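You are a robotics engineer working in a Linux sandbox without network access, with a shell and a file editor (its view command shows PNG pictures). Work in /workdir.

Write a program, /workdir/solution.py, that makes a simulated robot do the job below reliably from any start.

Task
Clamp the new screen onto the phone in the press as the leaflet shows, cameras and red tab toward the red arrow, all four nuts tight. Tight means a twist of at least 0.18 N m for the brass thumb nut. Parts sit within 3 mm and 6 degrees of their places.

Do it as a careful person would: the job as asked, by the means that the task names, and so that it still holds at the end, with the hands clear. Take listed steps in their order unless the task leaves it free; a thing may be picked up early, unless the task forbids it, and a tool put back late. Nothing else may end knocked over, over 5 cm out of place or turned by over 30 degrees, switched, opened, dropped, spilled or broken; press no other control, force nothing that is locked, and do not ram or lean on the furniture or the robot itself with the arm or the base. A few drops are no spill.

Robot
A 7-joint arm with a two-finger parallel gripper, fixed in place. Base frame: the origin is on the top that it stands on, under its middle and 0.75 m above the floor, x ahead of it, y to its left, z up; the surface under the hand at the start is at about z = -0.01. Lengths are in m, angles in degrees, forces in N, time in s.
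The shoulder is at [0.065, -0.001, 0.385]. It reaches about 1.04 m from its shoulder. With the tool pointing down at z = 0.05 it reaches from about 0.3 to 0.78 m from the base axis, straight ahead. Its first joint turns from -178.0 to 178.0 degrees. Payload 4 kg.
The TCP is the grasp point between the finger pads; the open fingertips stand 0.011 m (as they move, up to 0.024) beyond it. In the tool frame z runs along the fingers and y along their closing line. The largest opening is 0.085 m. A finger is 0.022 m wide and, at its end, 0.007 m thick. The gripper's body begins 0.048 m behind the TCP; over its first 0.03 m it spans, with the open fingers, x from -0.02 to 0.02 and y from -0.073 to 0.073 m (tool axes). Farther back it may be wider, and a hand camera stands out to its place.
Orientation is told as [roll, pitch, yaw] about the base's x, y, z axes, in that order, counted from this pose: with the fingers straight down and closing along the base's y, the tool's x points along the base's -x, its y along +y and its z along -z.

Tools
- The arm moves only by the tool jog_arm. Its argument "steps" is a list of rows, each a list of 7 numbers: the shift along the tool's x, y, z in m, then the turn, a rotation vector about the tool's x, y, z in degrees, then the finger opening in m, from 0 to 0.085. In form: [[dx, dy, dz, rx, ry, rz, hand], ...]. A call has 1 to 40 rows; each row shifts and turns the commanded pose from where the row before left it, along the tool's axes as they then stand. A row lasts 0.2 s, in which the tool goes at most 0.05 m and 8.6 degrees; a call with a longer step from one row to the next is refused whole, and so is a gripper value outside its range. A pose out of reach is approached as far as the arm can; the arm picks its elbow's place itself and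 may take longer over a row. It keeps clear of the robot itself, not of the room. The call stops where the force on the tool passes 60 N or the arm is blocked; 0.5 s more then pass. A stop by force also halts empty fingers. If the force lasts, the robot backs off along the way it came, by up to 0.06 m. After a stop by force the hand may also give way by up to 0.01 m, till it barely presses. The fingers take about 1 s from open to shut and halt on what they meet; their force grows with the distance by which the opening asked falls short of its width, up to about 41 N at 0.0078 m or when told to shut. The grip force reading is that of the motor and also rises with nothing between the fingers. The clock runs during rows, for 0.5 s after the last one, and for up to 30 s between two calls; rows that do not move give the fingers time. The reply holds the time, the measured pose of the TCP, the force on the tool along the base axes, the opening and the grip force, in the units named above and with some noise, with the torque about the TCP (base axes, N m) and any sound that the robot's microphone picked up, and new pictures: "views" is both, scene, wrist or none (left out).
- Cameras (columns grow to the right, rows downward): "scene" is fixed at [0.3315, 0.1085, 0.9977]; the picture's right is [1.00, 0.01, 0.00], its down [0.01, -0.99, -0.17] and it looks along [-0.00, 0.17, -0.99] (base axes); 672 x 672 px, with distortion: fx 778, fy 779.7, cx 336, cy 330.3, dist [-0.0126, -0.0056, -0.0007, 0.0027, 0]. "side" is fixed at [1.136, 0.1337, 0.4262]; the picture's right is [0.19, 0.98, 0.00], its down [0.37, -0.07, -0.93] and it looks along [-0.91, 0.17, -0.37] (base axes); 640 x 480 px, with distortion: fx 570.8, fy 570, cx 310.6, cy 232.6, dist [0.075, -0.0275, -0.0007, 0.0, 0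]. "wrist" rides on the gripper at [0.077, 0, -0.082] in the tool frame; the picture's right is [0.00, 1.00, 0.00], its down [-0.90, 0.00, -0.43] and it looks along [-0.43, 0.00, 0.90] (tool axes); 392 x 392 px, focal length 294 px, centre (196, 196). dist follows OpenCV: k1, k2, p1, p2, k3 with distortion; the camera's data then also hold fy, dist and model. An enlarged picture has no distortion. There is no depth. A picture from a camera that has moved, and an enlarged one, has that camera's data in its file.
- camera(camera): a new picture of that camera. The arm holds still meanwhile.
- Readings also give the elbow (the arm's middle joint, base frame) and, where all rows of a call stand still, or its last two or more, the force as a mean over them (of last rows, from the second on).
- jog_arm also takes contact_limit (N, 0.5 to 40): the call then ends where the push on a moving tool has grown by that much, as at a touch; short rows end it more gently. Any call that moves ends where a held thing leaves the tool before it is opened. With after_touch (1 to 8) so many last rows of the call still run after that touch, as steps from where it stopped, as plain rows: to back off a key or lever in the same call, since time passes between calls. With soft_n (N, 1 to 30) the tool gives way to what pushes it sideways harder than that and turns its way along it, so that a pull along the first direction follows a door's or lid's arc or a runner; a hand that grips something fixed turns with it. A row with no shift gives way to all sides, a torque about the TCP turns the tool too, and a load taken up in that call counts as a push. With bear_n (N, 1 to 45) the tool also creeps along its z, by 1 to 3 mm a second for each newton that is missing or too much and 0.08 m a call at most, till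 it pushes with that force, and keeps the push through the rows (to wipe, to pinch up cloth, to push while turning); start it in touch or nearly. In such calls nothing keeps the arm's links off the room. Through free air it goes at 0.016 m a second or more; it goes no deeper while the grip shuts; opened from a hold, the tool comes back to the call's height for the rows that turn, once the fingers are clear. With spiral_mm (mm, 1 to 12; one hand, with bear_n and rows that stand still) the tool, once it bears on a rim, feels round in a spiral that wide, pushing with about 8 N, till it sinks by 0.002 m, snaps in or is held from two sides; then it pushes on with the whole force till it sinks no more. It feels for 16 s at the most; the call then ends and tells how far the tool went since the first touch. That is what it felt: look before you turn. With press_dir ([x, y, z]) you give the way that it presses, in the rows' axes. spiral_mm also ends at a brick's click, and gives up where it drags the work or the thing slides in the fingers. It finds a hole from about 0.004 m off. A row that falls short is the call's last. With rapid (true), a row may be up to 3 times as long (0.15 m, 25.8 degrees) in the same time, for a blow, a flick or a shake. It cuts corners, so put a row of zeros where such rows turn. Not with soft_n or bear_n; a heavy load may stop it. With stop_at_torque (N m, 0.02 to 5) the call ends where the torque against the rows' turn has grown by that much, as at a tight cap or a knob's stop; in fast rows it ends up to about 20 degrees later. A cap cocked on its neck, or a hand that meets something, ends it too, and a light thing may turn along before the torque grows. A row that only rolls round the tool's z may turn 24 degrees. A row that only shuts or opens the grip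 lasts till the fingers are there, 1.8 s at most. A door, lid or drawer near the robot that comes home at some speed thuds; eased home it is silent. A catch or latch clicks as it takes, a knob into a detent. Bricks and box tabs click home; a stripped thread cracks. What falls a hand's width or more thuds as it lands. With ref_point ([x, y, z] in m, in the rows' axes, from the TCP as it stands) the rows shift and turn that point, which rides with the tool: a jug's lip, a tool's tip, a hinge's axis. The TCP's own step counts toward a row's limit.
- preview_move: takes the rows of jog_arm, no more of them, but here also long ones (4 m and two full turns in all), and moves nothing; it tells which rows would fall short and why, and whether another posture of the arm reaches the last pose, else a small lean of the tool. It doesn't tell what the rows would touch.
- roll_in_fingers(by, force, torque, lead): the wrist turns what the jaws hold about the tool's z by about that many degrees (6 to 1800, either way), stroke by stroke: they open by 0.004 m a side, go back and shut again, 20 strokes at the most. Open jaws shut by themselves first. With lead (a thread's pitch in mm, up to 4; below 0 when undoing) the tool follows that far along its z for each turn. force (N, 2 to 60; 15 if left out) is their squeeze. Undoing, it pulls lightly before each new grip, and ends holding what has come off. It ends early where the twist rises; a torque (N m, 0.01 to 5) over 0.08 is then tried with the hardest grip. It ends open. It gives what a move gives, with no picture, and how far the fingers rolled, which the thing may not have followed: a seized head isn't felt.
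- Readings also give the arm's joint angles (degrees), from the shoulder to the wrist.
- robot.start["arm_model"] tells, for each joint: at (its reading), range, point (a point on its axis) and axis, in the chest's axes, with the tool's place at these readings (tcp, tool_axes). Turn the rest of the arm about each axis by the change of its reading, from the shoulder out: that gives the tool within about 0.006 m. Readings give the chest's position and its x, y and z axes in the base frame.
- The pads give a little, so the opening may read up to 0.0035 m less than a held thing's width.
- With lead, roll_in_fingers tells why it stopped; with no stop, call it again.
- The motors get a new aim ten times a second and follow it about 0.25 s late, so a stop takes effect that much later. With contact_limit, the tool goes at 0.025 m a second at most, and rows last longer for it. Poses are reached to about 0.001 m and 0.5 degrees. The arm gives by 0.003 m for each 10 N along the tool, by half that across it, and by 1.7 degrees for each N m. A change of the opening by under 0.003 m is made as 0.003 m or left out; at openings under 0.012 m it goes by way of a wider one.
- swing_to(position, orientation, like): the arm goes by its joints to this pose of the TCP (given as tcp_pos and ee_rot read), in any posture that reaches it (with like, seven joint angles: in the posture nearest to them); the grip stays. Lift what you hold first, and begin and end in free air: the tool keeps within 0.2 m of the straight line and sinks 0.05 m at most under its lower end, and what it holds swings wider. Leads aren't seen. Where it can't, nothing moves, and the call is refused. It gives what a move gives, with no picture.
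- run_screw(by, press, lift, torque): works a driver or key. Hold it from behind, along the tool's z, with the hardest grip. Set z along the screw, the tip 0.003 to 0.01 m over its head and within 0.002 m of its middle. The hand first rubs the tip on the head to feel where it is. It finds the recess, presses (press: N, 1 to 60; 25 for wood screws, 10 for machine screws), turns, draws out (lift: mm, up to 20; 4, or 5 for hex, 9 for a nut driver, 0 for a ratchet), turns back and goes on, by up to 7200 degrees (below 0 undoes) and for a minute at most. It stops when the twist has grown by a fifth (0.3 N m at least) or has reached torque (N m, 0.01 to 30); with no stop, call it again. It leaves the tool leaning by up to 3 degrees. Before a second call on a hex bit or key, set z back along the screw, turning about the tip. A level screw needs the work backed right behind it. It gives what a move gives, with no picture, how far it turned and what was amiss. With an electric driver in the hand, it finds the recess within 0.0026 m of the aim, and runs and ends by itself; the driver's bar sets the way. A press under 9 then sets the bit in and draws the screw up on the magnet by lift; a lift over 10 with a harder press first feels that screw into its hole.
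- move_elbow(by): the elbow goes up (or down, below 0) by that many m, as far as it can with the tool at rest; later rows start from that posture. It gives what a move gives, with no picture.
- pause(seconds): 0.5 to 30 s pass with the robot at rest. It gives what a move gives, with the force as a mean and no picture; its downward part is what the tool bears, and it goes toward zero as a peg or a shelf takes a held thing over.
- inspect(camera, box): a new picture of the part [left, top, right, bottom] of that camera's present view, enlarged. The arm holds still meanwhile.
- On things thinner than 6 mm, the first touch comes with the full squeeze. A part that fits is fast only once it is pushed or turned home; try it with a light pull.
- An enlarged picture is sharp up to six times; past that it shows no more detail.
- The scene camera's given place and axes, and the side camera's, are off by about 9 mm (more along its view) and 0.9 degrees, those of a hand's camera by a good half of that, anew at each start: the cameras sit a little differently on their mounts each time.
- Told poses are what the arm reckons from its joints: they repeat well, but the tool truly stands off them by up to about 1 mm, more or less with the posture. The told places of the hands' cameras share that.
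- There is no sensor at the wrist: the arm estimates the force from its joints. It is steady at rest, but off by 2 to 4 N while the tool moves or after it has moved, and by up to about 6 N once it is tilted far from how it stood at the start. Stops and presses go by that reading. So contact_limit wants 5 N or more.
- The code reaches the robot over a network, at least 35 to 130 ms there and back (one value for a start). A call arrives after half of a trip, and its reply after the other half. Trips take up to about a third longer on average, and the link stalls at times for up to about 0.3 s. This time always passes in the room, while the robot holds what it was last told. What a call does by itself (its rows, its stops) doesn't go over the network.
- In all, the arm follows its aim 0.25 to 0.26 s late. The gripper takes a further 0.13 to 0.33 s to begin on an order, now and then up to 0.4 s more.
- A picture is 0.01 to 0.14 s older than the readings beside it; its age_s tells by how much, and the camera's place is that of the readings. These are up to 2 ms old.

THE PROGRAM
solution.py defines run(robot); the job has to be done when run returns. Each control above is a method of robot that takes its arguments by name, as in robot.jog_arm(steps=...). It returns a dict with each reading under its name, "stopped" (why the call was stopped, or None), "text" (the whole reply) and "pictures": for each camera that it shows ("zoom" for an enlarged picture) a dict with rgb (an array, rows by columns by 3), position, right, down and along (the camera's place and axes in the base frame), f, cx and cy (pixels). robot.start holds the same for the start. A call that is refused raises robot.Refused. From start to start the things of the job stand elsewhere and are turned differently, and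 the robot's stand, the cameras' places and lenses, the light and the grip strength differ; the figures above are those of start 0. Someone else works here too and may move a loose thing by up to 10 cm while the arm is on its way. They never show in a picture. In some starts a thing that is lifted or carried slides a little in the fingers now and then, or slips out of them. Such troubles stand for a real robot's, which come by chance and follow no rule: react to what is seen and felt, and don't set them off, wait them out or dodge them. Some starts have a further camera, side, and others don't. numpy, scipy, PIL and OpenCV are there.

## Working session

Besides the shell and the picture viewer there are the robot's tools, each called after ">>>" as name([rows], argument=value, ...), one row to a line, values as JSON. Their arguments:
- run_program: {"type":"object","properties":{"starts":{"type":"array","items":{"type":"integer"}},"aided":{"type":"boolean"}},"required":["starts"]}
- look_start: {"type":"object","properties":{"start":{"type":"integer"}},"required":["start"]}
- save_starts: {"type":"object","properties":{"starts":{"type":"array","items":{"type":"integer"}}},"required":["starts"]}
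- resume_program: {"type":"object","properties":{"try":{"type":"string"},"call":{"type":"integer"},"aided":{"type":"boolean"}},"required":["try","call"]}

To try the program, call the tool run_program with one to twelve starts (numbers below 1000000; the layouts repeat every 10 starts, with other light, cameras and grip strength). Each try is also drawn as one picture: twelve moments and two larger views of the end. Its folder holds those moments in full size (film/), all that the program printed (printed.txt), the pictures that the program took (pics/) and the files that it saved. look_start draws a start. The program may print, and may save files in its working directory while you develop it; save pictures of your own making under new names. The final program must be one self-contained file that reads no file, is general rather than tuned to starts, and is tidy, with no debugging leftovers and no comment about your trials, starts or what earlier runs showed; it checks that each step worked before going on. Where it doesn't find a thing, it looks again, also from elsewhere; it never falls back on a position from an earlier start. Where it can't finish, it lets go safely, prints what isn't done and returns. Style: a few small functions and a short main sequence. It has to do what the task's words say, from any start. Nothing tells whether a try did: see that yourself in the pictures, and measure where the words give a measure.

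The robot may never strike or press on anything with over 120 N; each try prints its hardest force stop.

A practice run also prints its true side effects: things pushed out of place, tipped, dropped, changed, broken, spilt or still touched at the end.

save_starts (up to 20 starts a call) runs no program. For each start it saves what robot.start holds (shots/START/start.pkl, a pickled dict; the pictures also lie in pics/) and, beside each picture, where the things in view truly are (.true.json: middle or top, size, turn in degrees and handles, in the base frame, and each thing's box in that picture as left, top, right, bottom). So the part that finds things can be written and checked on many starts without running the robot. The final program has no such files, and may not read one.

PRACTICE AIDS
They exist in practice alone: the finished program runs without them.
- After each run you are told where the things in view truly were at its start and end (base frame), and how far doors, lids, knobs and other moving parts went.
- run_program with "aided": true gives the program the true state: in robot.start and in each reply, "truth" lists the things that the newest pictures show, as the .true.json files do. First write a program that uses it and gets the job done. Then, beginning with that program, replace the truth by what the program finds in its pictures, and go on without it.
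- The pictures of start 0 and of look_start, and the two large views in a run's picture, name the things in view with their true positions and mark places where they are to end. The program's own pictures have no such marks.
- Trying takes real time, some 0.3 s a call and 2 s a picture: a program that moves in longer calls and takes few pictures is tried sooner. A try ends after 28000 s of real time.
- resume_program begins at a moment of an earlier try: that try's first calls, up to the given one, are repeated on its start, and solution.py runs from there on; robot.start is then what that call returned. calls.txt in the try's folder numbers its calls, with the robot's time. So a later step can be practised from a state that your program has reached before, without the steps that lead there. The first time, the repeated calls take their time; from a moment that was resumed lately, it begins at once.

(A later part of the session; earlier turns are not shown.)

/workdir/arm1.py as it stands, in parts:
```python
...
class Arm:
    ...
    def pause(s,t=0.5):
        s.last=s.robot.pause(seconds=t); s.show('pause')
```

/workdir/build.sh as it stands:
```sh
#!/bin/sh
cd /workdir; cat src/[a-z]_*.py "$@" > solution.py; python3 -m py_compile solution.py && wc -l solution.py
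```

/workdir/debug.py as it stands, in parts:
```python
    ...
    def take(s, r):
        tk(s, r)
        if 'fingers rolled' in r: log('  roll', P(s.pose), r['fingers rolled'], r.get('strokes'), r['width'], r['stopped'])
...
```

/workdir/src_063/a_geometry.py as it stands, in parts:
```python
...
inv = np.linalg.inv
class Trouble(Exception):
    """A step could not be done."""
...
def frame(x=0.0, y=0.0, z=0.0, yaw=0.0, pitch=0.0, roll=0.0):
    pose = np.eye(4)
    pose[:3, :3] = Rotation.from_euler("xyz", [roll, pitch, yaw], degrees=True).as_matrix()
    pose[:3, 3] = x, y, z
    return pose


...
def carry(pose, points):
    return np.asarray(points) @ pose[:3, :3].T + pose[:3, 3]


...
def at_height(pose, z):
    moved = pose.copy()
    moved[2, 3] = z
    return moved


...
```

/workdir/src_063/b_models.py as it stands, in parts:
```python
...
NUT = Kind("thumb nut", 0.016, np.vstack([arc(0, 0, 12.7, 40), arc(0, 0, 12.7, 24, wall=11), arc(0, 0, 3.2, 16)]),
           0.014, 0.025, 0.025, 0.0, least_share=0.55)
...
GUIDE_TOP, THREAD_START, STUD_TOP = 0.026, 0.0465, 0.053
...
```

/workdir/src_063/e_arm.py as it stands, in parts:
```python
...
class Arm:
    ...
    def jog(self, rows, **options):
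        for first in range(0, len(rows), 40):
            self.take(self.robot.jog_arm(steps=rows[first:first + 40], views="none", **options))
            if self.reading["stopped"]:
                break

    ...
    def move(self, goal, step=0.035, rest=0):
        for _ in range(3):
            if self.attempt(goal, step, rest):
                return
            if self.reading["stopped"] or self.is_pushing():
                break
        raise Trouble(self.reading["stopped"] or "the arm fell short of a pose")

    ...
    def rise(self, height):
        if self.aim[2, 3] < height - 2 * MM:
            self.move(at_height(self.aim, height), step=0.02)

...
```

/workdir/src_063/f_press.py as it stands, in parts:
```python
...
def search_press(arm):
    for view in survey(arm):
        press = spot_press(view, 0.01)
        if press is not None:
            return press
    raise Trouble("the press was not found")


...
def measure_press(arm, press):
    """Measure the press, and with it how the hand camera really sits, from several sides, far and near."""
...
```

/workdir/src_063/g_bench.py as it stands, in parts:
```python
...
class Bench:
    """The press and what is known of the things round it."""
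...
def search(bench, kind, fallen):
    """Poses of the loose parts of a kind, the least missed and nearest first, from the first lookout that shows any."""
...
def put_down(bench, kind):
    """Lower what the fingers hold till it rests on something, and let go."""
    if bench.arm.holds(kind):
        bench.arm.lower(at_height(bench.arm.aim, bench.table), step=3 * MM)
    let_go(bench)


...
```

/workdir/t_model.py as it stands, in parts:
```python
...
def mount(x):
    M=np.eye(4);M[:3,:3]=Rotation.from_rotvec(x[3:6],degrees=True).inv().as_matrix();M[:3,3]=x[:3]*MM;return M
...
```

```bash
cd /workdir && cat > inject4.py <<'E'


# ================= DEV: how do dropped nuts land =================
def assemble(arm, to_do):
    import random
    press = measure_press(arm, search_press(arm)); bench = Bench(arm, press)
    R = random.Random(int(arm.mount[0, 3] * 1e7))
    for i in range(24):
        try:
            parts = search(bench, NUT, False)
            part = R.choice(parts)
            hold = take(bench, NUT, part)
        except Lost: raise
        except Trouble:
            put_down(bench, NUT); continue
        top = at_height(arm.aim, press[2, 3] + STUD_TOP + 0.018 + NUT.thickness + 0.01)
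        if i % 2:
            rows = arm.rows([top], 0.02); k = R.randint(1, 4); mode = 'rise'
        else:
            arm.move(top, step=0.02)
            d = inv(press) @ part
            goal = frame(*(press[:3, 0] * (0.08 if d[0, 3] < 0 else -0.08))) @ top
            rows = arm.rows([goal], 0.035); k = 0; mode = 'side'
        arm.jog([r[:6] + [0.032 if j >= k - 2 else 0] for j, r in enumerate(rows)])
        arm.aim, arm.opening = arm.pose, 0.04
        arm.rise(0.2)
        arm.robot.pause(seconds=2)
        t = arm.robot.camera(camera='scene')['truth']
        t = t['things'] if isinstance(t, dict) else t
        _log('LANDED', mode, k, [(np.round(carry(inv(press), x['centre']) * 1e3).astype(int).tolist(), x['tilt']) for x in t if 'nut' in x['name']])
        bench.latest = press @ frame(0, R.choice([-.13, .1]))
    raise Trouble('short run')
E
./build.sh debug.py inject4.py
```

```text
1249 solution.py
```

>>> run_program(starts=[1000,1001,1003,1006], aided=true)

```text
start 1000: the program ran to its end; ended at 513 s after 422 calls; force stops 0; side effects: none; picture: runs/064_start1000/film.png
truly, at the start (base frame, m): black rubber cushion middle [0.134, 0.414, 0.003], turned -1.0 degrees; screenless phone middle [0.132, 0.322, 0.004], turned -1.0 degrees; new screen middle [0.13, 0.234, 0.002], turned -1.0 degrees; orange silicone pad middle [0.58, 0.198, 0.003], turned 9.0 degrees; pressure plate middle [0.566, 0.285, 0.005], turned 9.0 degrees; red clamp bar middle [0.553, 0.364, 0.005], turned 9.0 degrees; red clamp bar middle [0.545, 0.418, 0.005], turned 9.0 degrees; brass thumb nut middle [0.263, 0.461, -0.002], turned 42.0 degrees; brass thumb nut middle [0.419, 0.463, -0.002], turned -123.0 degrees; brass thumb nut middle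 [0.359, 0.181, -0.002], turned -174.0 degrees; brass thumb nut middle [0.318, 0.24, -0.002], turned -26.0 degrees; grey press parts mat middle [0.563, 0.301, -0.005], turned 9.0 degrees; screen press leaflet middle [0.327, 0.619, 0.123], turned 2.0 degrees; return label middle [0.75, 0.434, 0.043], turned 0.0 degrees; wall charger middle [0.747, 0.342, 0.001], turned 0.0 degrees; grey phone mat middle [0.132, 0.324, -0.005], turned -1.0 degrees
truly, at the end (base frame, m): black rubber cushion middle [0.134, 0.414, 0.003], turned -1.0 degrees; screenless phone middle [0.132, 0.322, 0.004], turned -1.0 degrees; new screen middle [0.13, 0.234, 0.002], turned -1.0 degrees; orange silicone pad middle [0.58, 0.198, 0.003], turned 9.0 degrees; pressure plate middle [0.566, 0.285, 0.005], turned 9.0 degrees; red clamp bar middle [0.553, 0.364, 0.005], turned 9.0 degrees; red clamp bar middle [0.545, 0.418, 0.005], turned 9.0 degrees; brass thumb nut middle [0.31, 0.425, 0.002], turned -12.0 degrees; brass thumb nut middle [0.335, 0.509, -0.002], turned -163.0 degrees; brass thumb nut middle [0.329, 0.251, -0.002], turned -110.0 degrees; brass thumb nut middle [0.389, 0.268, 0.002], turned -133.0 degrees; screen press leaflet middle [0.327, 0.622, 0.123], turned 2.0 degrees; grey phone mat middle [0.132, 0.324, -0.005], turned -1.0 degrees; grey press parts mat middle [0.563, 0.301, -0.005], turned 9.0 degrees; return label middle [0.75, 0.434, 0.043], turned 0.0 degrees
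Stopped because short run. Not done: cushion, phone, screen, pad, plate, bars, nuts, tightening.

start 1001: the program ran to its end; ended at 472 s after 375 calls; force stops 0; side effects: none; picture: runs/064_start1001/film.png
truly, at the start (base frame, m): black rubber cushion middle [0.317, -0.09, 0.013], turned -39.0 degrees; screenless phone middle [0.259, -0.161, 0.014], turned -39.0 degrees; new screen middle [0.203, -0.229, 0.012], turned -39.0 degrees; orange silicone pad middle [0.48, -0.536, 0.013], turned -40.0 degrees; pressure plate middle [0.537, -0.469, 0.015], turned -40.0 degrees; red clamp bar middle [0.588, -0.408, 0.015], turned -40.0 degrees; red clamp bar middle [0.623, -0.366, 0.015], turned -40.0 degrees; brass thumb nut middle [0.33, -0.382, 0.008], turned 164.0 degrees; brass thumb nut middle [0.262, -0.35, 0.008], turned 159.0 degrees; brass thumb nut middle [0.462, -0.156, 0.008], turned 95.0 degrees; brass thumb nut middle [0.544, -0.241, 0.008], turned 113.0 degrees; grey phone mat middle [0.26, -0.16, 0.005], turned -39.0 degrees; grey press parts mat middle [0.547, -0.457, 0.005], turned -40.0 degrees
truly, at the end (base frame, m): black rubber cushion middle [0.317, -0.09, 0.013], turned -39.0 degrees; screenless phone middle [0.259, -0.161, 0.014], turned -39.0 degrees; new screen middle [0.203, -0.229, 0.012], turned -39.0 degrees; orange silicone pad middle [0.48, -0.536, 0.013], turned -40.0 degrees; pressure plate middle [0.537, -0.469, 0.015], turned -40.0 degrees; red clamp bar middle [0.588, -0.408, 0.015], turned -40.0 degrees; red clamp bar middle [0.623, -0.366, 0.015], turned -40.0 degrees; brass thumb nut middle [0.315, -0.387, 0.012], turned -165.0 degrees; brass thumb nut middle [0.373, -0.337, 0.012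], turned 137.0 degrees; brass thumb nut middle [0.466, -0.159, 0.011], turned 109.0 degrees; brass thumb nut middle [0.562, -0.188, 0.008], turned 154.0 degrees; screen press leaflet middle [0.617, -0.079, 0.133], turned -40.0 degrees; grey press parts mat middle [0.547, -0.457, 0.005], turned -40.0 degrees; grey phone mat middle [0.26, -0.16, 0.005], turned -39.0 degrees; return label middle [0.767, -0.506, 0.053], turned -45.0 degrees; steel label block middle [0.779, -0.494, 0.026], turned -45.0 degrees
Stopped because short run. Not done: cushion, phone, screen, pad, plate, bars, nuts, tightening.

start 1003: the program ran to its end; ended at 487 s after 418 calls; force stops 0; side effects: none; picture: runs/064_start1003/film.png
truly, at the start (base frame, m): black rubber cushion middle [0.301, -0.111, 0.013], turned -40.0 degrees; screenless phone middle [0.242, -0.181, 0.014], turned -40.0 degrees; new screen middle [0.185, -0.248, 0.012], turned -40.0 degrees; orange silicone pad middle [0.473, -0.494, 0.013], turned -48.0 degrees; pressure plate middle [0.538, -0.434, 0.015], turned -48.0 degrees; red clamp bar middle [0.597, -0.38, 0.015], turned -48.0 degrees; red clamp bar middle [0.637, -0.344, 0.015], turned -48.0 degrees; brass thumb nut middle [0.286, -0.311, 0.008], turned 119.0 degrees; brass thumb nut middle [0.534, -0.219, 0.008], turned -75.0 degrees; brass thumb nut middle [0.354, -0.374, 0.008], turned 108.0 degrees; brass thumb nut middle [0.267, -0.382, 0.008], turned -99.0 degrees; grey phone mat middle [0.243, -0.179, 0.005], turned -40.0 degrees
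truly, at the end (base frame, m): black rubber cushion middle [0.301, -0.111, 0.013], turned -40.0 degrees; screenless phone middle [0.242, -0.181, 0.014], turned -40.0 degrees; new screen middle [0.185, -0.248, 0.012], turned -40.0 degrees; orange silicone pad middle [0.473, -0.494, 0.013], turned -48.0 degrees; pressure plate middle [0.538, -0.434, 0.015], turned -48.0 degrees; red clamp bar middle [0.597, -0.38, 0.015], turned -48.0 degrees; red clamp bar middle [0.637, -0.344, 0.015], turned -48.0 degrees; brass thumb nut middle [0.301, -0.293, 0.012], turned -62.0 degrees; brass thumb nut middle [0.513, -0.152, 0.012], turned -14.0 degrees; brass thumb nut middle [0.365, -0.387, 0.012], turned 41.0 degrees; brass thumb nut middle [0.335, -0.385, 0.012], turned 73.0 degrees; grey press parts mat middle [0.549, -0.424, 0.005], turned -48.0 degrees; return label middle [0.766, -0.506, 0.053], turned -45.0 degrees; wall charger middle [0.699, -0.569, 0.011], turned -45.0 degrees; steel label block middle [0.778, -0.494, 0.026], turned -45.0 degrees; sleeved phone middle [0.619, -0.651, 0.009], turned 45.0 degrees
Stopped because no loose thumb nut was found. Not done: cushion, phone, screen, pad, plate, bars, nuts, tightening.

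start 1006: the program ran to its end; ended at 510 s after 426 calls; force stops 0; side effects: none; picture: runs/064_start1006/film.png
truly, at the start (base frame, m): black rubber cushion middle [0.12, 0.431, 0.003], turned 9.0 degrees; screenless phone middle [0.134, 0.34, 0.004], turned 9.0 degrees; new screen middle [0.147, 0.253, 0.002], turned 9.0 degrees; orange silicone pad middle [0.566, 0.229, 0.003], turned 8.0 degrees; pressure plate middle [0.554, 0.316, 0.005], turned 8.0 degrees; red clamp bar middle [0.543, 0.396, 0.005], turned 8.0 degrees; red clamp bar middle [0.536, 0.449, 0.005], turned 8.0 degrees; brass thumb nut middle [0.301, 0.151, -0.002], turned 125.0 degrees; brass thumb nut middle [0.411, 0.457, -0.002], turned -74.0 degrees; brass thumb nut middle [0.326, 0.222, -0.002], turned -63.0 degrees; brass thumb nut middle [0.419, 0.199, -0.002], turned 46.0 degrees; grey phone mat middle [0.134, 0.342, -0.005], turned 9.0 degrees; grey press parts mat middle [0.552, 0.332, -0.005], turned 8.0 degrees; screen press leaflet middle [0.332, 0.615, 0.123], turned -2.0 degrees
truly, at the end (base frame, m): black rubber cushion middle [0.12, 0.431, 0.003], turned 9.0 degrees; screenless phone middle [0.134, 0.34, 0.004], turned 9.0 degrees; new screen middle [0.147, 0.253, 0.002], turned 9.0 degrees; orange silicone pad middle [0.566, 0.229, 0.003], turned 8.0 degrees; pressure plate middle [0.554, 0.316, 0.005], turned 8.0 degrees; red clamp bar middle [0.543, 0.396, 0.005], turned 8.0 degrees; red clamp bar middle [0.536, 0.449, 0.005], turned 8.0 degrees; brass thumb nut middle [0.377, 0.197, -0.002], turned -157.0 degrees; brass thumb nut middle [0.404, 0.507, -0.002], turned -171.0 degrees; brass thumb nut middle [0.358, 0.181, -0.002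], turned 77.0 degrees; brass thumb nut middle [0.369, 0.224, 0.002], turned 33.0 degrees; grey press parts mat middle [0.552, 0.332, -0.005], turned 8.0 degrees; grey phone mat middle [0.134, 0.342, -0.005], turned 9.0 degrees; screen press leaflet middle [0.332, 0.618, 0.123], turned -1.0 degrees; sleeved phone middle [0.748, 0.228, -0.001], turned 90.0 degrees; wall charger middle [0.747, 0.342, 0.001], turned 0.0 degrees
Stopped because short run. Not done: cushion, phone, screen, pad, plate, bars, nuts, tightening.
```

```bash
cd /workdir && ls && wc -l src/*.py && diff -r src src_063 && cat build.sh && cat src/a_geometry.py src/b_models.py
```

```text
__pycache__
after.py
arm0.py
arm1.py
ba0.py
build.sh
cfg.py
cfg.sh
debug.py
dev.py
e1.py
e2.py
ed.py
exp.py
fits.py
gather.py
held.py
inject.py
inject2.py
inject3.py
inject4.py
k.py
laps.py
lf.sh
lg.sh
lib.py
looks.py
mosaic.py
moved.py
p1.py
pics
resume.py
rs.sh
runs
short.py
shots
slips.py
sm.sh
solution.py
src
src_017
src_025
src_031
src_041
src_048
src_055
src_063
start0
t1.py
t10.py
t2.py
t20.py
t21.py
t22.py
t23.py
t24.py
t25.py
t26.py
t27.py
t28.py
t29.py
t3.py
t30.py
t31.py
t32.py
t33.py
t34.py
t35.py
t36.py
t37.py
t38.py
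t39.py
t4.py
t40.py
t41.py
t42.py
t43.py
t44.py
t45.py
t46.py
t47.py
t48.py
t49.py
t5.py
t50.py
t51.py
t52.py
t53.py
t54.py
t55.py
t56.py
t57.py
t58.py
t6.py
t7.py
t8.py
t9.py
t_model.py
t_press.py
tq.py
v
vac.py
   78 src/a_geometry.py
   82 src/b_models.py
  157 src/c_vision.py
  109 src/d_parts.py
  147 src/e_arm.py
   89 src/f_press.py
  494 src/g_bench.py
 1156 total
#!/bin/sh
cd /workdir; cat src/[a-z]_*.py "$@" > solution.py; python3 -m py_compile solution.py && wc -l solution.py
"""Clamp a new screen onto a phone in the screen press.

Poses are 4 x 4 matrices in the base frame. A thing's frame has its origin in the middle of
its top face, z up and x along its length; the press's x points away from its red arrow.
"""
import contextlib
import itertools
import re
from dataclasses import dataclass

import cv2
import numpy as np
from scipy.ndimage import shift
from scipy.optimize import least_squares
from scipy.spatial.transform import Rotation

MM = 0.001
inv = np.linalg.inv


class Trouble(Exception):
    """A step could not be done."""


class Lost(Trouble):
    """A part is nowhere to be seen."""


# ---------------------------------------------------------------- poses

def frame(x=0.0, y=0.0, z=0.0, yaw=0.0, pitch=0.0, roll=0.0):
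    pose = np.eye(4)
    pose[:3, :3] = Rotation.from_euler("xyz", [roll, pitch, yaw], degrees=True).as_matrix()
    pose[:3, 3] = x, y, z
    return pose


DOWNWARD = frame(roll=180)      # the tool over a thing, with the hand camera on its +x side


def carry(pose, points):
    return np.asarray(points) @ pose[:3, :3].T + pose[:3, 3]


def wrap(angle):
    return (angle + 180) % 360 - 180


def yaw_of(pose):
    return np.degrees(np.arctan2(pose[1, 0], pose[0, 0]))


def tilt_of(pose):
    return np.degrees(np.arccos(min(1.0, abs(pose[2, 2]))))


def apart(a, b):
    """Level distance between two poses."""
    return np.hypot(*(a[:2, 3] - b[:2, 3]))


def at_height(pose, z):
    moved = pose.copy()
    moved[2, 3] = z
    return moved


def raised(pose, by):
    return at_height(pose, pose[2, 3] + by)


def levelled(pose):
    return frame(*pose[:3, 3], yaw_of(pose))


def offset_of(pose):
    """A pose's shift and its turn as a rotation vector in degrees."""
    return pose[:3, 3], Rotation.from_matrix(pose[:3, :3]).as_rotvec(degrees=True)


# ---------------------------------------------------------------- shapes of the things
# An outline is a table of edge points: x, y, z, the outward normal, and the height of the wall
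# below. A wall that faces the camera is seen by its foot, or left out if its height is UNCLEAR.

UNCLEAR = np.nan


def line(start, end, z=0.0, wall=UNCLEAR, spacing=2.5):
    """Edge points between two corners, taken anticlockwise; sizes in mm."""
    start, end = np.array(start, float), np.array(end, float)
    length = np.hypot(*(end - start))
    dx, dy = (end - start) / length
    count = max(2, round(length / spacing))
    return np.array([[*(start + (end - start) * (k + 0.5) / count) * MM, z * MM, dy, -dx, wall * MM]
                     for k in range(count)])


def arc(x, y, radius, count, z=0.0, wall=0.0, span=360):
    angles = np.radians((np.arange(count) + 0.5) * span / count)
    return np.array([[(x + radius * c) * MM, (y + radius * s) * MM, z * MM, c, s, wall * MM]
                     for c, s in zip(np.cos(angles), np.sin(angles))])


def mirrored(*edges):
    """A whole outline from its quarter."""
    quarter = np.vstack(edges)
    return np.vstack([quarter * [sx, sy, 1, sx, sy, 1] for sx in (1, -1) for sy in (1, -1)])


def slab_edges(z, wall):
    return mirrored(line((62, 0), (62, 22), z, wall, 1.5), arc(55, 22, 7, 4, z, wall, span=90),
                    line((55, 29), (0, 29), z, wall))


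@dataclass(frozen=True, eq=False)
class Kind:
    name: str
    thickness: float
    edges: np.ndarray
    bite: float                 # how far below its top the fingertips take it
    length: float = 0.124
    width: float = 0.058
    rest: float = 0.010         # how high over the table it is laid out
    play: float = 0.0045        # how far its width between the fingers may be off
    least_share: float = 0.7    # how much of its outline has to show


# The phone's shiny rim gives no sure edge, so it is known by its label, battery, chip and camera lenses.
PHONE_LENSES = [(-38.4, 1.7, 4.4), (-31.4, 13.9, 4.4), (-44.9, 16.0, 3.3)]      # x, y, radius in mm
PHONE_INSIDES = np.vstack([
    line((0, 14), (0, 2), 0, 0, 1.5), line((1, 1.5), (30, 1.5), 0, 0), line((30, 14.6), (1, 14.6), 0, 0),
    line((30, 23.3), (-19, 23.3), -1.1, 0), line((12, -22), (31, -22), -1.1, 0),
    line((52.9, -21), (52.9, -9), -2.5, 0, 1), *(arc(*lens, 14, -0.4) for lens in PHONE_LENSES)])

SCREEN_TAB = frame(x=-0.0474)
TAB_EDGES = mirrored(line((5, 0), (5, 7.5), 0, 0, 1), line((4.5, 8.1), (0, 8.1), 0, 0, 1))
TAB_EDGES[:, 0] += SCREEN_TAB[0, 3]

CUSHION = Kind("black cushion", 0.005, slab_edges(-0.7, 3), 0.012)
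PHONE = Kind("phone", 0.007, PHONE_INSIDES, 0.013)
SCREEN = Kind("new screen", 0.003, np.vstack([slab_edges(-0.3, 0.5), TAB_EDGES]), 0.010)
PAD = Kind("orange pad", 0.006, slab_edges(-0.7, 0), 0.012)
PLATE = Kind("pressure plate", 0.010, slab_edges(-1, 0), 0.0115)
BAR = Kind("clamp bar", 0.010, mirrored(line((59, 0), (59, 8), -0.5, 0, 1), line((58, 8.8), (0, 8.8), -0.5, 0),
                                        arc(48, 0, 4.2, 14, span=180)), 0.015, 0.118, 0.018)
TUMBLED_BAR = Kind("clamp bar", 0.015, BAR.edges, 0.013, BAR.length, 0.015, 0.0, 0.007)     # rolled by any angle
NUT = Kind("thumb nut", 0.016, np.vstack([arc(0, 0, 12.7, 40), arc(0, 0, 12.7, 24, wall=11), arc(0, 0, 3.2, 16)]),
           0.014, 0.025, 0.025, 0.0, least_share=0.55)

PRESS_EDGES = np.vstack([
    mirrored(line((89.7, 0), (89.7, 58), -1.7, spacing=5), line((84, 63.7), (0, 63.7), -1.7, spacing=5),
             line((67.5, 17), (67.5, 33), 25.9), line((66, 34.5), (50, 34.5), 25.9),
             arc(81, 55, 4, 8, 2.3, UNCLEAR)),
    line((-71.9, -10), (-71.9, 10), wall=0), line((-73, 11.3), (-85, 1), wall=0),
    line((-85, -1), (-73, -11.3), wall=0)])
BED_HEIGHT = 0.016                      # over the table; the heights below are over the bed
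GUIDE_TOP, THREAD_START, STUD_TOP = 0.026, 0.0465, 0.053
STUD_X, STUD_Y = 0.038, 0.048
STUD_POINTS = np.vstack([arc(sx * 38, sy * 48, 3, 6, z)[:, :3] for sx in (1, -1) for sy in (1, -1) for z in (35, 53)])
PITCH = 1.0                             # mm
```

```bash
cd /workdir && cat src/c_vision.py src/d_parts.py
```

```text
# ---------------------------------------------------------------- pictures

class View:
    """A picture with its camera's pose, corrected by the error of the camera's mount."""

    def __init__(self, picture, mount=np.eye(4)):
        self.told = np.eye(4)
        self.told[:3] = np.column_stack([picture[k] for k in ("right", "down", "along", "position")])
        self.pose = self.told @ mount
        self.lens = np.array([[picture["f"], 0, picture["cx"]],
                              [0, picture.get("fy", picture["f"]), picture["cy"]], [0, 0, 1.0]])
        self.rgb = np.asarray(picture["rgb"], np.float32)
        if picture.get("dist") is not None:
            self.rgb = cv2.undistort(self.rgb, self.lens, np.asarray(picture["dist"], float))

    def project(self, points):
        rays = carry(inv(self.pose), points) @ self.lens.T
        return rays[..., :2] / np.maximum(rays[..., 2:], 1e-6)

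    def sample(self, pixels):
        """Colours at a 2-D array of pixels; NaN outside the picture."""
        return cv2.remap(self.rgb, pixels.astype(np.float32), None, cv2.INTER_LINEAR,
                         borderValue=(np.nan,) * 3)

    def plan(self, pose, half_x, half_y, step):
        """The plane of a pose as seen from straight above, and the places of its cells."""
        x, y = np.meshgrid(np.arange(-half_x, half_x + step / 2, step),
                           np.arange(-half_y, half_y + step / 2, step))
        places = carry(pose, np.dstack([x, y, np.zeros_like(x)]))
        return self.sample(self.project(places)), places

    def pixel_at(self, pose):
        """The size of a pixel at a pose's distance."""
        return np.linalg.norm(self.pose[:3, 3] - pose[:3, 3]) / self.lens[0, 0]

    def apart(self, a, b):
        """Distance between two poses across the line of sight."""
        return np.linalg.norm(self.project(a[:3, 3]) - self.project(b[:3, 3])) * self.pixel_at(a)


def is_red(rgb):
    red, green, blue = np.moveaxis(rgb, -1, 0)
    return (red > 1.5 * np.maximum(green, blue) + 10) & (blue + 5 > 0.6 * green)


def oblongs(mask, plane, step):
    """Pose, length and width of each well-filled oblong patch in a square plan of a plane."""
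    for contour in cv2.findContours(np.uint8(mask), cv2.RETR_EXTERNAL, cv2.CHAIN_APPROX_SIMPLE)[0]:
        middle, sides, angle = cv2.minAreaRect(contour)
        if cv2.contourArea(contour) > 0.75 * sides[0] * sides[1]:
            x, y = (np.array(middle) - (len(mask) - 1) / 2) * step
            yaw = wrap(2 * angle + 180 * (sides[0] < sides[1])) / 2
            yield plane @ frame(x, y, 0, yaw), max(sides) * step, min(sides) * step


def shows_arrow(view, press):
    """Whether a patch much redder than the blue plate lies where the press's arrow belongs."""
    red, green, blue = np.moveaxis(view.plan(press @ frame(x=-0.077), 0.012, 0.014, MM)[0], 2, 0)
    redness = np.nan_to_num((red + blue - 2 * green) / (red + blue + 2 * green + 20))
    return np.percentile(redness, 92) > max(0, np.median(redness)) + 0.08


def spot_press(view, height):
    """Rough pose of the press: a blue plate of the right size with a red arrow at one end."""
    plane, camera = frame(*view.pose[:2, 3], height), view.pose[:3, 3]
    rgb = view.plan(plane, 0.75, 0.75, 2 * MM)[0]
    blueness = (rgb[..., 2] - rgb[..., 0]) / (rgb[..., 2] + rgb[..., 0] + 10)
    best, best_error = None, 0.3
    for threshold in (0.03, 0.08, 0.15, 0.22):
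        blue = cv2.morphologyEx(np.uint8(blueness > threshold), cv2.MORPH_OPEN, np.ones((2, 2)))
        for patch, length, width in oblongs(blue, plane, 2 * MM):
            if not 0.14 < length < 0.22:
                continue
            scale = length / 0.180
            error = abs(scale - 1) + 2 * abs(width / scale / 0.128 - 1)
            for end in (0, 180):
                pose = frame(*camera + (patch[:3, 3] - camera) / scale, yaw_of(patch) + end)
                if error < best_error and shows_arrow(view, pose):
                    best, best_error = pose, error
    return best


def find_edges(view, pose, edges, reach):
    """Look across each visible model edge, within reach (m), for the sharpest change of colour.

    Returns the model points, the picture's normals there, the pixels found and their contrast.
    """
    facing = np.sum((carry(inv(pose), view.pose[:3, 3])[:2] - edges[:, :2]) * edges[:, 3:5], axis=1) > 0
    model = edges[:, :3] - np.outer(np.where(facing, edges[:, 5], 0), [0, 0, 1])
    clear = np.isfinite(model[:, 2])
    model, outward = model[clear], edges[clear, 3:5] @ pose[:3, :2].T
    points = carry(pose, model)
    pixels = view.project(points)
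    along = view.project(points + MM * np.cross(pose[:3, 2], outward)) - pixels
    normals = along[:, ::-1] * [1, -1] / np.linalg.norm(along, axis=1, keepdims=True)
    span = max(3.0, reach / view.pixel_at(pose))
    offsets = np.arange(-span - 1, span + 1.25, 0.5)
    across = pixels[:, None] + offsets[:, None] * normals[:, None]
    profile = np.mean([view.sample(across + k * along[:, None]) for k in (-0.6, 0, 0.6)], axis=0)
    contrast = np.linalg.norm(profile[:, 3:] - profile[:, :-3], axis=2)
    offsets = (offsets[3:] + offsets[:-3]) / 2
    use = np.isfinite(contrast).all(axis=1)
    contrast = contrast[use]
    peak = 1 + np.argmax((contrast * np.exp(-(offsets / span) ** 2))[:, 1:-1], axis=1)
    before, top, after = (contrast[np.arange(len(peak)), peak + k] for k in (-1, 0, 1))
    offset = offsets[peak] + 0.5 * np.clip((after - before) / (4 * top - 2 * before - 2 * after + 1e-6), -1, 1)
    return model[use], normals[use], pixels[use] + offset[:, None] * normals[use], top


def nudged(pose, change):
    """A pose shifted (mm) and turned (degrees: yaw, pitch, roll) in its own frame."""
    return pose @ frame(*np.multiply(change[:3], MM), *change[3:])


def fit_outline(view, pose, edges, give, reaches=(4, 3, 2, 1.2, 0.8)):
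    """Fit an outline to a picture; give says how far each of nudged's six values may stray.

    Returns the pose and the share of the visible outline that lies on an edge in the picture.
    """
    change, share, pixel = np.zeros(6), 0.0, view.pixel_at(pose) / MM
    for reach in reaches:
        points, normals, found, contrast = find_edges(view, nudged(pose, change), edges, reach * MM)
        if len(points) < len(edges) / 4:
            return pose, 0.0
        weight = np.minimum(contrast / 20, 1)

        def misses(change):
            seen = view.project(carry(nudged(pose, change), points))
            return np.sum((seen - found) * normals, axis=1) * pixel

        def residuals(change):
            off = misses(change) / (reach / 3)
            return np.r_[weight * off / (1 + off ** 2) ** 0.4, change / give]

        change = least_squares(residuals, change, max_nfev=20).x
        share = np.mean((np.abs(misses(change)) < max(0.45, 0.6 * pixel)) & (contrast > 8))
    return nudged(pose, change), share


def best_fit(view, guesses, edges, give):
    """The best of the fits from several guesses, the likeliest first: a later one has to be clearly better."""
    best, best_share = guesses[0], 0.0
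    for guess in guesses:
        pose, share = fit_outline(view, guess, edges, give)
        if share > best_share + 0.02:
            best, best_share = pose, share
        if best_share > 0.95:
            break
    return best, best_share


def along_sight(view, pose, lifts):
    """The pose moved along the camera's line of sight, so that it rises by each lift (mm)."""
    sight = view.pose[:3, 3] - pose[:3, 3]
    return [frame(*sight / sight[2] * lift * MM) @ pose for lift in lifts]


# ---------------------------------------------------------------- recognising the parts

def peaks(score, least):
    """Row and column of each local maximum of a map."""
    return np.argwhere((score >= cv2.dilate(score, np.ones((9, 9), np.uint8))) & (score > least))


def rectangles(view, kind, centre, tilt, radius):
    """Scored poses round a centre, tilted as given, where all four sides of a part lie on edges."""
    step = 2 * MM
    length, width = kind.length / step, kind.width / step
    for yaw in range(0, 180, 3):
        pose = centre @ frame(0, 0, 0, yaw, *tilt)
        rgb, places = view.plan(pose, radius + kind.length / 2, radius + kind.length / 2, step)
        across, along = (np.nan_to_num(np.linalg.norm(slope, axis=2))
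                         for slope in np.gradient(np.sqrt(rgb + 10), axis=(0, 1)))
        ends = cv2.blur(np.tanh(2 * np.maximum(along - across, 0)), (1, round(0.8 * width) | 1))
        sides = cv2.blur(np.tanh(2 * np.maximum(across - along, 0)), (round(0.9 * length) | 1, 1))
        score = np.prod([shift(ends, (0, sign * length / 2), order=1) * shift(sides, (sign * width / 2, 0), order=1)
                         for sign in (1, -1)], axis=0) ** 0.25
        for row, column in peaks(score, 0.5):
            yield score[row, column], frame(*places[row, column] - pose[:3, 3]) @ pose


def holes(view, centre, radius):
    """Scored poses round a centre where a spot like a nut's hole is darker than the whole ring about it."""
    rgb, places = view.plan(centre, radius + 0.03, radius + 0.03, MM)
    shade = cv2.blur(np.log(np.nan_to_num(rgb[..., 1]) + 10), (3, 3))
    distance = np.hypot(*np.mgrid[-9:10, -9:10])
    score = cv2.erode(shade, np.uint8((6 < distance) & (distance < 9))) - shade
    for row, column in peaks(score, 0.3):
        yield score[row, column], frame(*places[row, column], yaw_of(centre))


def red_strips(view, centre, radius):
    """Level poses round a centre of the red patches as long as a bar, whichever of its faces they show."""
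    red = is_red(view.plan(centre, radius + 0.08, radius + 0.08, MM)[0])
    return [pose for pose, length, width in oblongs(red, centre, MM)
            if 0.09 < length < 0.15 and 0.006 < width < 0.035 and apart(pose, centre) < radius]


def shows_lenses(view, pose):
    shade = view.plan(pose, 0.06, 0.028, MM)[0].mean(axis=2)
    spots = cv2.blur(shade, (13, 13)) / (cv2.blur(shade, (5, 5)) + 10)
    spots = cv2.dilate(spots, np.ones((7, 7), np.uint8))
    return sum(spots[round(y) + 28, round(x) + 60] > 1.3 for x, y, _ in PHONE_LENSES) >= 2


def looks_like(view, kind, pose):
    """Whether the face at a pose has the part's colours and marks, the right way round."""
    face = view.plan(pose, kind.length / 2 - 4 * MM, kind.width / 2 - 4 * MM, MM)[0]
    if np.isfinite(face).mean() < 0.8:
        return False
    colour = red, green, blue = np.nanmedian(face, axis=(0, 1))
    if kind is BAR:
        return is_red(colour)
    if kind is NUT:
        hole = view.plan(pose, 1.5 * MM, 1.5 * MM, MM)[0] - colour
        return green > 0.58 * red and blue < 0.85 * green and np.abs(hole).mean() > 0.13 * colour.mean()
    if kind is PHONE:
        return shows_lenses(view, pose)
    grey = 0.65 < (blue + 5) / (red + 5) < 1.6
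    tabs = [is_red(view.plan(end @ SCREEN_TAB, 4 * MM, 7 * MM, MM)[0]).mean() > 0.4
            for end in (pose, pose @ frame(yaw=180))]
    if kind is SCREEN:
        return grey and tabs[0] and not tabs[1]
    shade = cv2.GaussianBlur(np.log(face.mean(axis=2) + 20), (0, 0), 1.5)
    if any(tabs) or np.mean(np.hypot(*np.gradient(shade)) > 0.04) > 0.1:
        return False
    if kind is PAD:
        wood_grain = np.abs(np.diff(cv2.blur(shade, (31, 1)), 2, axis=0)) > 0.002
        return green < 0.8 * red and blue < 0.6 * green and wood_grain.mean() < 0.5
    surround = view.plan(pose, kind.length / 2, kind.width / 2 + 8 * MM, MM)[0][[0, 2, -3, -1]]
    dark = colour.mean() < min(120, 0.82 * np.nanmedian(surround))
    return grey and dark == (kind is CUSHION)


def fit_part(view, kind, guesses, askew):
    """A lying part's pose near one of the guesses and how well it fits; unless askew it keeps their tilt."""
    lean = 5 if askew else 0.02
    give = [5, 5, 5 if askew else 0.5, 0.02 if kind is NUT else 3, lean, lean]
    pose, share = best_fit(view, guesses, kind.edges, give)
    return levelled(pose) if tilt_of(pose) < 2.5 else pose, share if looks_like(view, kind, pose) else 0.0


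def locate(view, kind, centre, radius, tilts=((0, 0),), lifts=(0,)):
    """The pose of each part of a kind that a picture shows within a radius of a centre.

    They are sought at the given tilts (pitch, roll) and at the given heights (mm) over the centre.
    """
    guesses = []
    for plane in along_sight(view, centre, lifts):
        guesses += holes(view, plane, radius) if kind is NUT else [
            guess for tilt in tilts for guess in rectangles(view, kind, plane, tilt, radius)]
    fits, overlap = [], 0.8 * kind.width
    for _, guess in sorted(guesses, key=lambda item: -item[0]):
        if len(fits) == 60 or apart(guess, centre) > radius or any(
                share > 0.85 and view.apart(pose, guess) < overlap for pose, share in fits):
            continue
        ends = [end for end in (guess, guess @ frame(yaw=180)) if looks_like(view, kind, end)]
        if ends:
            fits.append(fit_part(view, kind, ends if kind is PHONE else ends[:1], askew=len(lifts) > 1))
    found = []
    for pose, share in sorted(fits, key=lambda fit: -fit[1]):
        if share > kind.least_share - 0.08 and all(view.apart(other, pose) > overlap for other in found):
            found.append(pose)
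    return found
```

```bash
cd /workdir && cat src/e_arm.py src/f_press.py
```

```text
# ---------------------------------------------------------------- the arm

def fingertip_lead(opening):
    """How far the fingertips stand beyond the TCP; they swing forward as they close."""
    return np.sqrt(0.0575 ** 2 - (opening / 2 - 0.0055) ** 2) - 0.033


def bearing(pose):
    """Direction of a pose as seen from the arm's first joint."""
    return np.degrees(np.arctan2(pose[1, 3], pose[0, 3] - 0.06))


def box_corners(pose, half_x, half_y):
    return carry(pose, [[sx * half_x, sy * half_y, 0] for sx in (1, -1) for sy in (1, -1)])


class Arm:
    """Moves by absolute poses and takes pictures with the hand camera."""

    def __init__(self, robot):
        self.robot = robot
        self.take(robot.start)
        self.aim = self.pose
        self.opening = 0.085
        self.camera = inv(self.pose) @ View(robot.start["pictures"]["wrist"]).told
        self.mount = np.eye(4)

    def take(self, reading):
        self.reading = reading
        roll, pitch, yaw = reading["ee_rot"]
        self.pose = frame(*reading["tcp_pos"], yaw, pitch, roll) @ frame(pitch=180)

    def wrist_angle(self, goal):
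        """About where the last joint would stand at a pose."""
        return wrap(self.reading["joint angles"][6] + yaw_of(goal) - bearing(goal)
                    - yaw_of(self.aim) + bearing(self.aim))

    def rows(self, goals, step, degrees=8):
        """Rows that lead through the poses, turning the way that the last joint can go."""
        rows, last = [], self.aim
        for start, goal in zip((self.aim, *goals), goals):
            turn = wrap(yaw_of(goal) - yaw_of(start))
            if abs(turn) > 20:
                turn = self.wrist_angle(goal) - self.wrist_angle(start) + wrap(bearing(goal) - bearing(start))
            lean = Rotation.from_matrix((inv(frame(yaw=turn) @ start) @ goal)[:3, :3]).as_rotvec(degrees=True)
            way = goal[:3, 3] - start[:3, 3]
            count = 1 + int(max(np.linalg.norm(way) / step, (abs(turn) + np.linalg.norm(lean)) / degrees))
            for share in np.arange(1, count + 1) / count:
                pose = frame(yaw=turn * share) @ start
                pose[:3, :3] = pose[:3, :3] @ Rotation.from_rotvec(lean * share, degrees=True).as_matrix()
                pose[:3, 3] = start[:3, 3] + way * share
                rows.append([*np.concatenate(offset_of(inv(last) @ pose)).tolist(), self.opening])
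                last = pose
        return rows

    def reaches(self, *goals):
        return (all(abs(self.wrist_angle(goal)) < 168 for goal in goals)
                and "fall short" not in self.robot.preview_move(steps=self.rows(goals, 0.1, 25))["text"])

    def jog(self, rows, **options):
        for first in range(0, len(rows), 40):
            self.take(self.robot.jog_arm(steps=rows[first:first + 40], views="none", **options))
            if self.reading["stopped"]:
                break

    def is_pushing(self):
        return np.linalg.norm(self.reading["wrist_force"]) > 14

    def attempt(self, goal, step, rest=0, **options):
        """Go straight toward a pose; true if it was reached.

        Rows count from the commanded pose, which is kept as the aim and eased toward the readings.
        """
        self.jog(self.rows([goal], step) + [[0.0] * 6 + [self.opening]] * rest, **options)
        stopped = self.reading["stopped"]
        aim = at_height(goal, self.pose[2, 3]) if stopped else goal
        miss, turn = offset_of(inv(aim) @ self.pose)
        error = max(np.linalg.norm(miss) / MM, 2 * np.linalg.norm(turn))
        if not stopped and (options and error < 8 or self.is_pushing()):
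            self.aim = aim
        else:
            self.aim = aim @ frame(*0.3 * miss, *0.3 * turn[::-1]) if error < 3 else self.pose
        return error < 3 and not stopped

    def move(self, goal, step=0.035, rest=0):
        for _ in range(3):
            if self.attempt(goal, step, rest):
                return
            if self.reading["stopped"] or self.is_pushing():
                break
        raise Trouble(self.reading["stopped"] or "the arm fell short of a pose")

    def lower(self, goal, step=4 * MM, force=6):
        """Go down gently; true if nothing was in the way."""
        return self.attempt(goal, step, contact_limit=force)

    def rise(self, height):
        if self.aim[2, 3] < height - 2 * MM:
            self.move(at_height(self.aim, height), step=0.02)

    def straighten(self):
        """Return to the plain posture, elbow up, if the arm has wound itself out of it."""
        joints = self.reading["joint angles"]
        if abs(joints[4]) < 90 and abs(joints[2]) > 30:
            self.take(self.robot.move_elbow(by=0.3))
        elif abs(joints[4]) > 90 and self.opening > 0:
            self.rise(0.33)
            heading = float(bearing(self.pose))
            self.take(self.robot.swing_to(position=carry(frame(x=0.06, yaw=heading), [0.4, 0, 0.35]).tolist(),
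                                          orientation=[0, 0, wrap(heading + 180)],
                                          like=[heading, 20, 0, 100, 0, 60, 0]))
            self.aim = self.pose

    def travel(self, goal, height):
        """Go to a pose by way of a height that clears everything."""
        self.rise(height)
        self.straighten()
        self.move(at_height(goal, max(height, goal[2, 3])), rest=1)
        if goal[2, 3] < height:
            self.move(goal, step=0.02)

    def grip(self, opening):
        self.opening = opening
        self.jog([[0.0] * 6 + [opening]])

    def release(self):
        if self.opening == 0:
            self.grip(min(0.085, self.reading["width"] + 0.01))

    def holds(self, kind):
        return self.opening == 0 and abs(self.reading["width"] - kind.width) < kind.play

    def view(self):
        return View(self.robot.camera(camera="wrist")["pictures"]["wrist"], self.mount)

    def close_view(self, pose, half_x, half_y):
        """An enlarged picture of a rectangle round a pose."""
        lens = self.robot.start["pictures"]["wrist"]
        rays = carry(inv(self.pose @ self.camera @ self.mount), box_corners(pose, half_x, half_y))
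        pixels = rays[:, :2] / rays[:, 2:] * lens["f"] + [lens["cx"], lens["cy"]]
        full = len(lens["rgb"])
        side = np.clip(np.ptp(pixels, axis=0).max(), full / 6, full - 2)
        corner = np.clip((pixels.min(axis=0) + pixels.max(axis=0) - side) / 2, 0, full - side)
        box = [int(value) for value in (*corner, *(corner + side))]
        return View(self.robot.inspect(camera="wrist", box=box)["pictures"]["zoom"], self.mount)


# ---------------------------------------------------------------- finding the press

FAR_STATIONS = [(0, 0), (-80, 0), (0, -0.075), (100, 0), (0, 0.06), (45, -0.04), (-45, 0.04), (20, 0)]  # turn, shift
NEAR_TURNS = [90, -80, 0, 45, -45, 20]


def viewpoint(target, heading, height):
    """The tool pose from which the camera looks steeply down on a target; it leans back for a far one."""
    lean = -12 if np.hypot(*target[:2, 3]) > 0.62 else 0
    return frame(*target[:3, 3], heading, lean) @ frame(x=0.3 * height - 0.055, z=height) @ DOWNWARD


def survey(arm):
    """Pictures from both cameras: at first as the arm stands, then as it turns, drawn in clear of the walls."""
    yield from (View(arm.robot.start["pictures"][camera]) for camera in ("scene", "wrist"))
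    first = bearing(arm.pose)
    for turn in (0, 25, 50, 75, 40, 5, -25, -50):
        heading = np.clip(first - np.copysign(1, first) * turn, -90, 90)
        arm.travel(frame(x=0.06, yaw=heading) @ frame(x=0.33, z=0.38, pitch=-25) @ DOWNWARD, 0.32)
        yield View(arm.robot.camera(camera="scene")["pictures"]["scene"])
        yield arm.view()


def search_press(arm):
    for view in survey(arm):
        press = spot_press(view, 0.01)
        if press is not None:
            return press
    raise Trouble("the press was not found")


def sight_press(arm, press, stations, count):
    """Picture the press from so many stations; returns each camera's told pose and the press as it saw it."""
    sightings = []
    for station in stations:
        arm.move(station, rest=2)
        view = arm.close_view(press, 0.115, 0.09) if sightings else arm.view()
        spotted = spot_press(view, press[2, 3])
        guesses = [press] + ([] if spotted is None else along_sight(view, spotted, range(0, 25, 5)))
        pose, share = best_fit(view, guesses, PRESS_EDGES, [5, 5, 10, 3, 1, 1])
        if share > 0.8:
            press = press if sightings else levelled(pose)
            sightings.append((view.told, inv(view.pose) @ pose))
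        if len(sightings) == count:
            return sightings
    raise Trouble("the press could not be measured")


def solve_mount(sightings, press):
    """The camera mount's error and the press's pose, at its given height, that agree with all sightings."""
    def rays(pose):
        points = carry(pose, PRESS_EDGES[::4, :3])
        return points[:, :2] / points[:, 2:]

    def unpack(values):
        return nudged(np.eye(4), values[:6]), nudged(press, [*values[6:8], 0, values[8], 0, 0])

    def misses(values):
        mount, pose = unpack(values)
        return np.ravel([rays(inv(told @ mount) @ pose) - rays(seen) for told, seen in sightings]) / MM

    return unpack(least_squares(misses, np.zeros(9)).x)


def touch_press(arm, press):
    """Pictures from upright poses leave the height open: settle it by a light touch."""
    arm.opening = 0.058
    tool = press @ frame(z=fingertip_lead(arm.opening)) @ DOWNWARD
    arm.travel(raised(tool, 0.03), tool[2, 3] + 0.12)
    if arm.lower(raised(tool, -0.035), step=3 * MM):
        raise Trouble("the press's bed was not where it was seen")
    press = raised(press, arm.pose[2, 3] - tool[2, 3])
    arm.rise(press[2, 3] + 0.1)
    arm.opening = 0.085
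    return press


def measure_press(arm, press):
    """Measure the press, and with it how the hand camera really sits, from several sides, far and near."""
    arm.travel(viewpoint(press, yaw_of(press), 0.3), 0.32)
    far = sight_press(arm, press, [viewpoint(press @ frame(y=aside), yaw_of(press) + turn, 0.19)
                                   for turn, aside in FAR_STATIONS], 5)
    press = touch_press(arm, solve_mount(far, levelled(np.matmul(*far[0])))[1])
    arm.mount, press = solve_mount(far, press)
    near = sight_press(arm, press, [press @ frame(z=0.1, yaw=turn) @ DOWNWARD for turn in NEAR_TURNS], 3)
    arm.mount, press = solve_mount(far + near, press)
    return press
```

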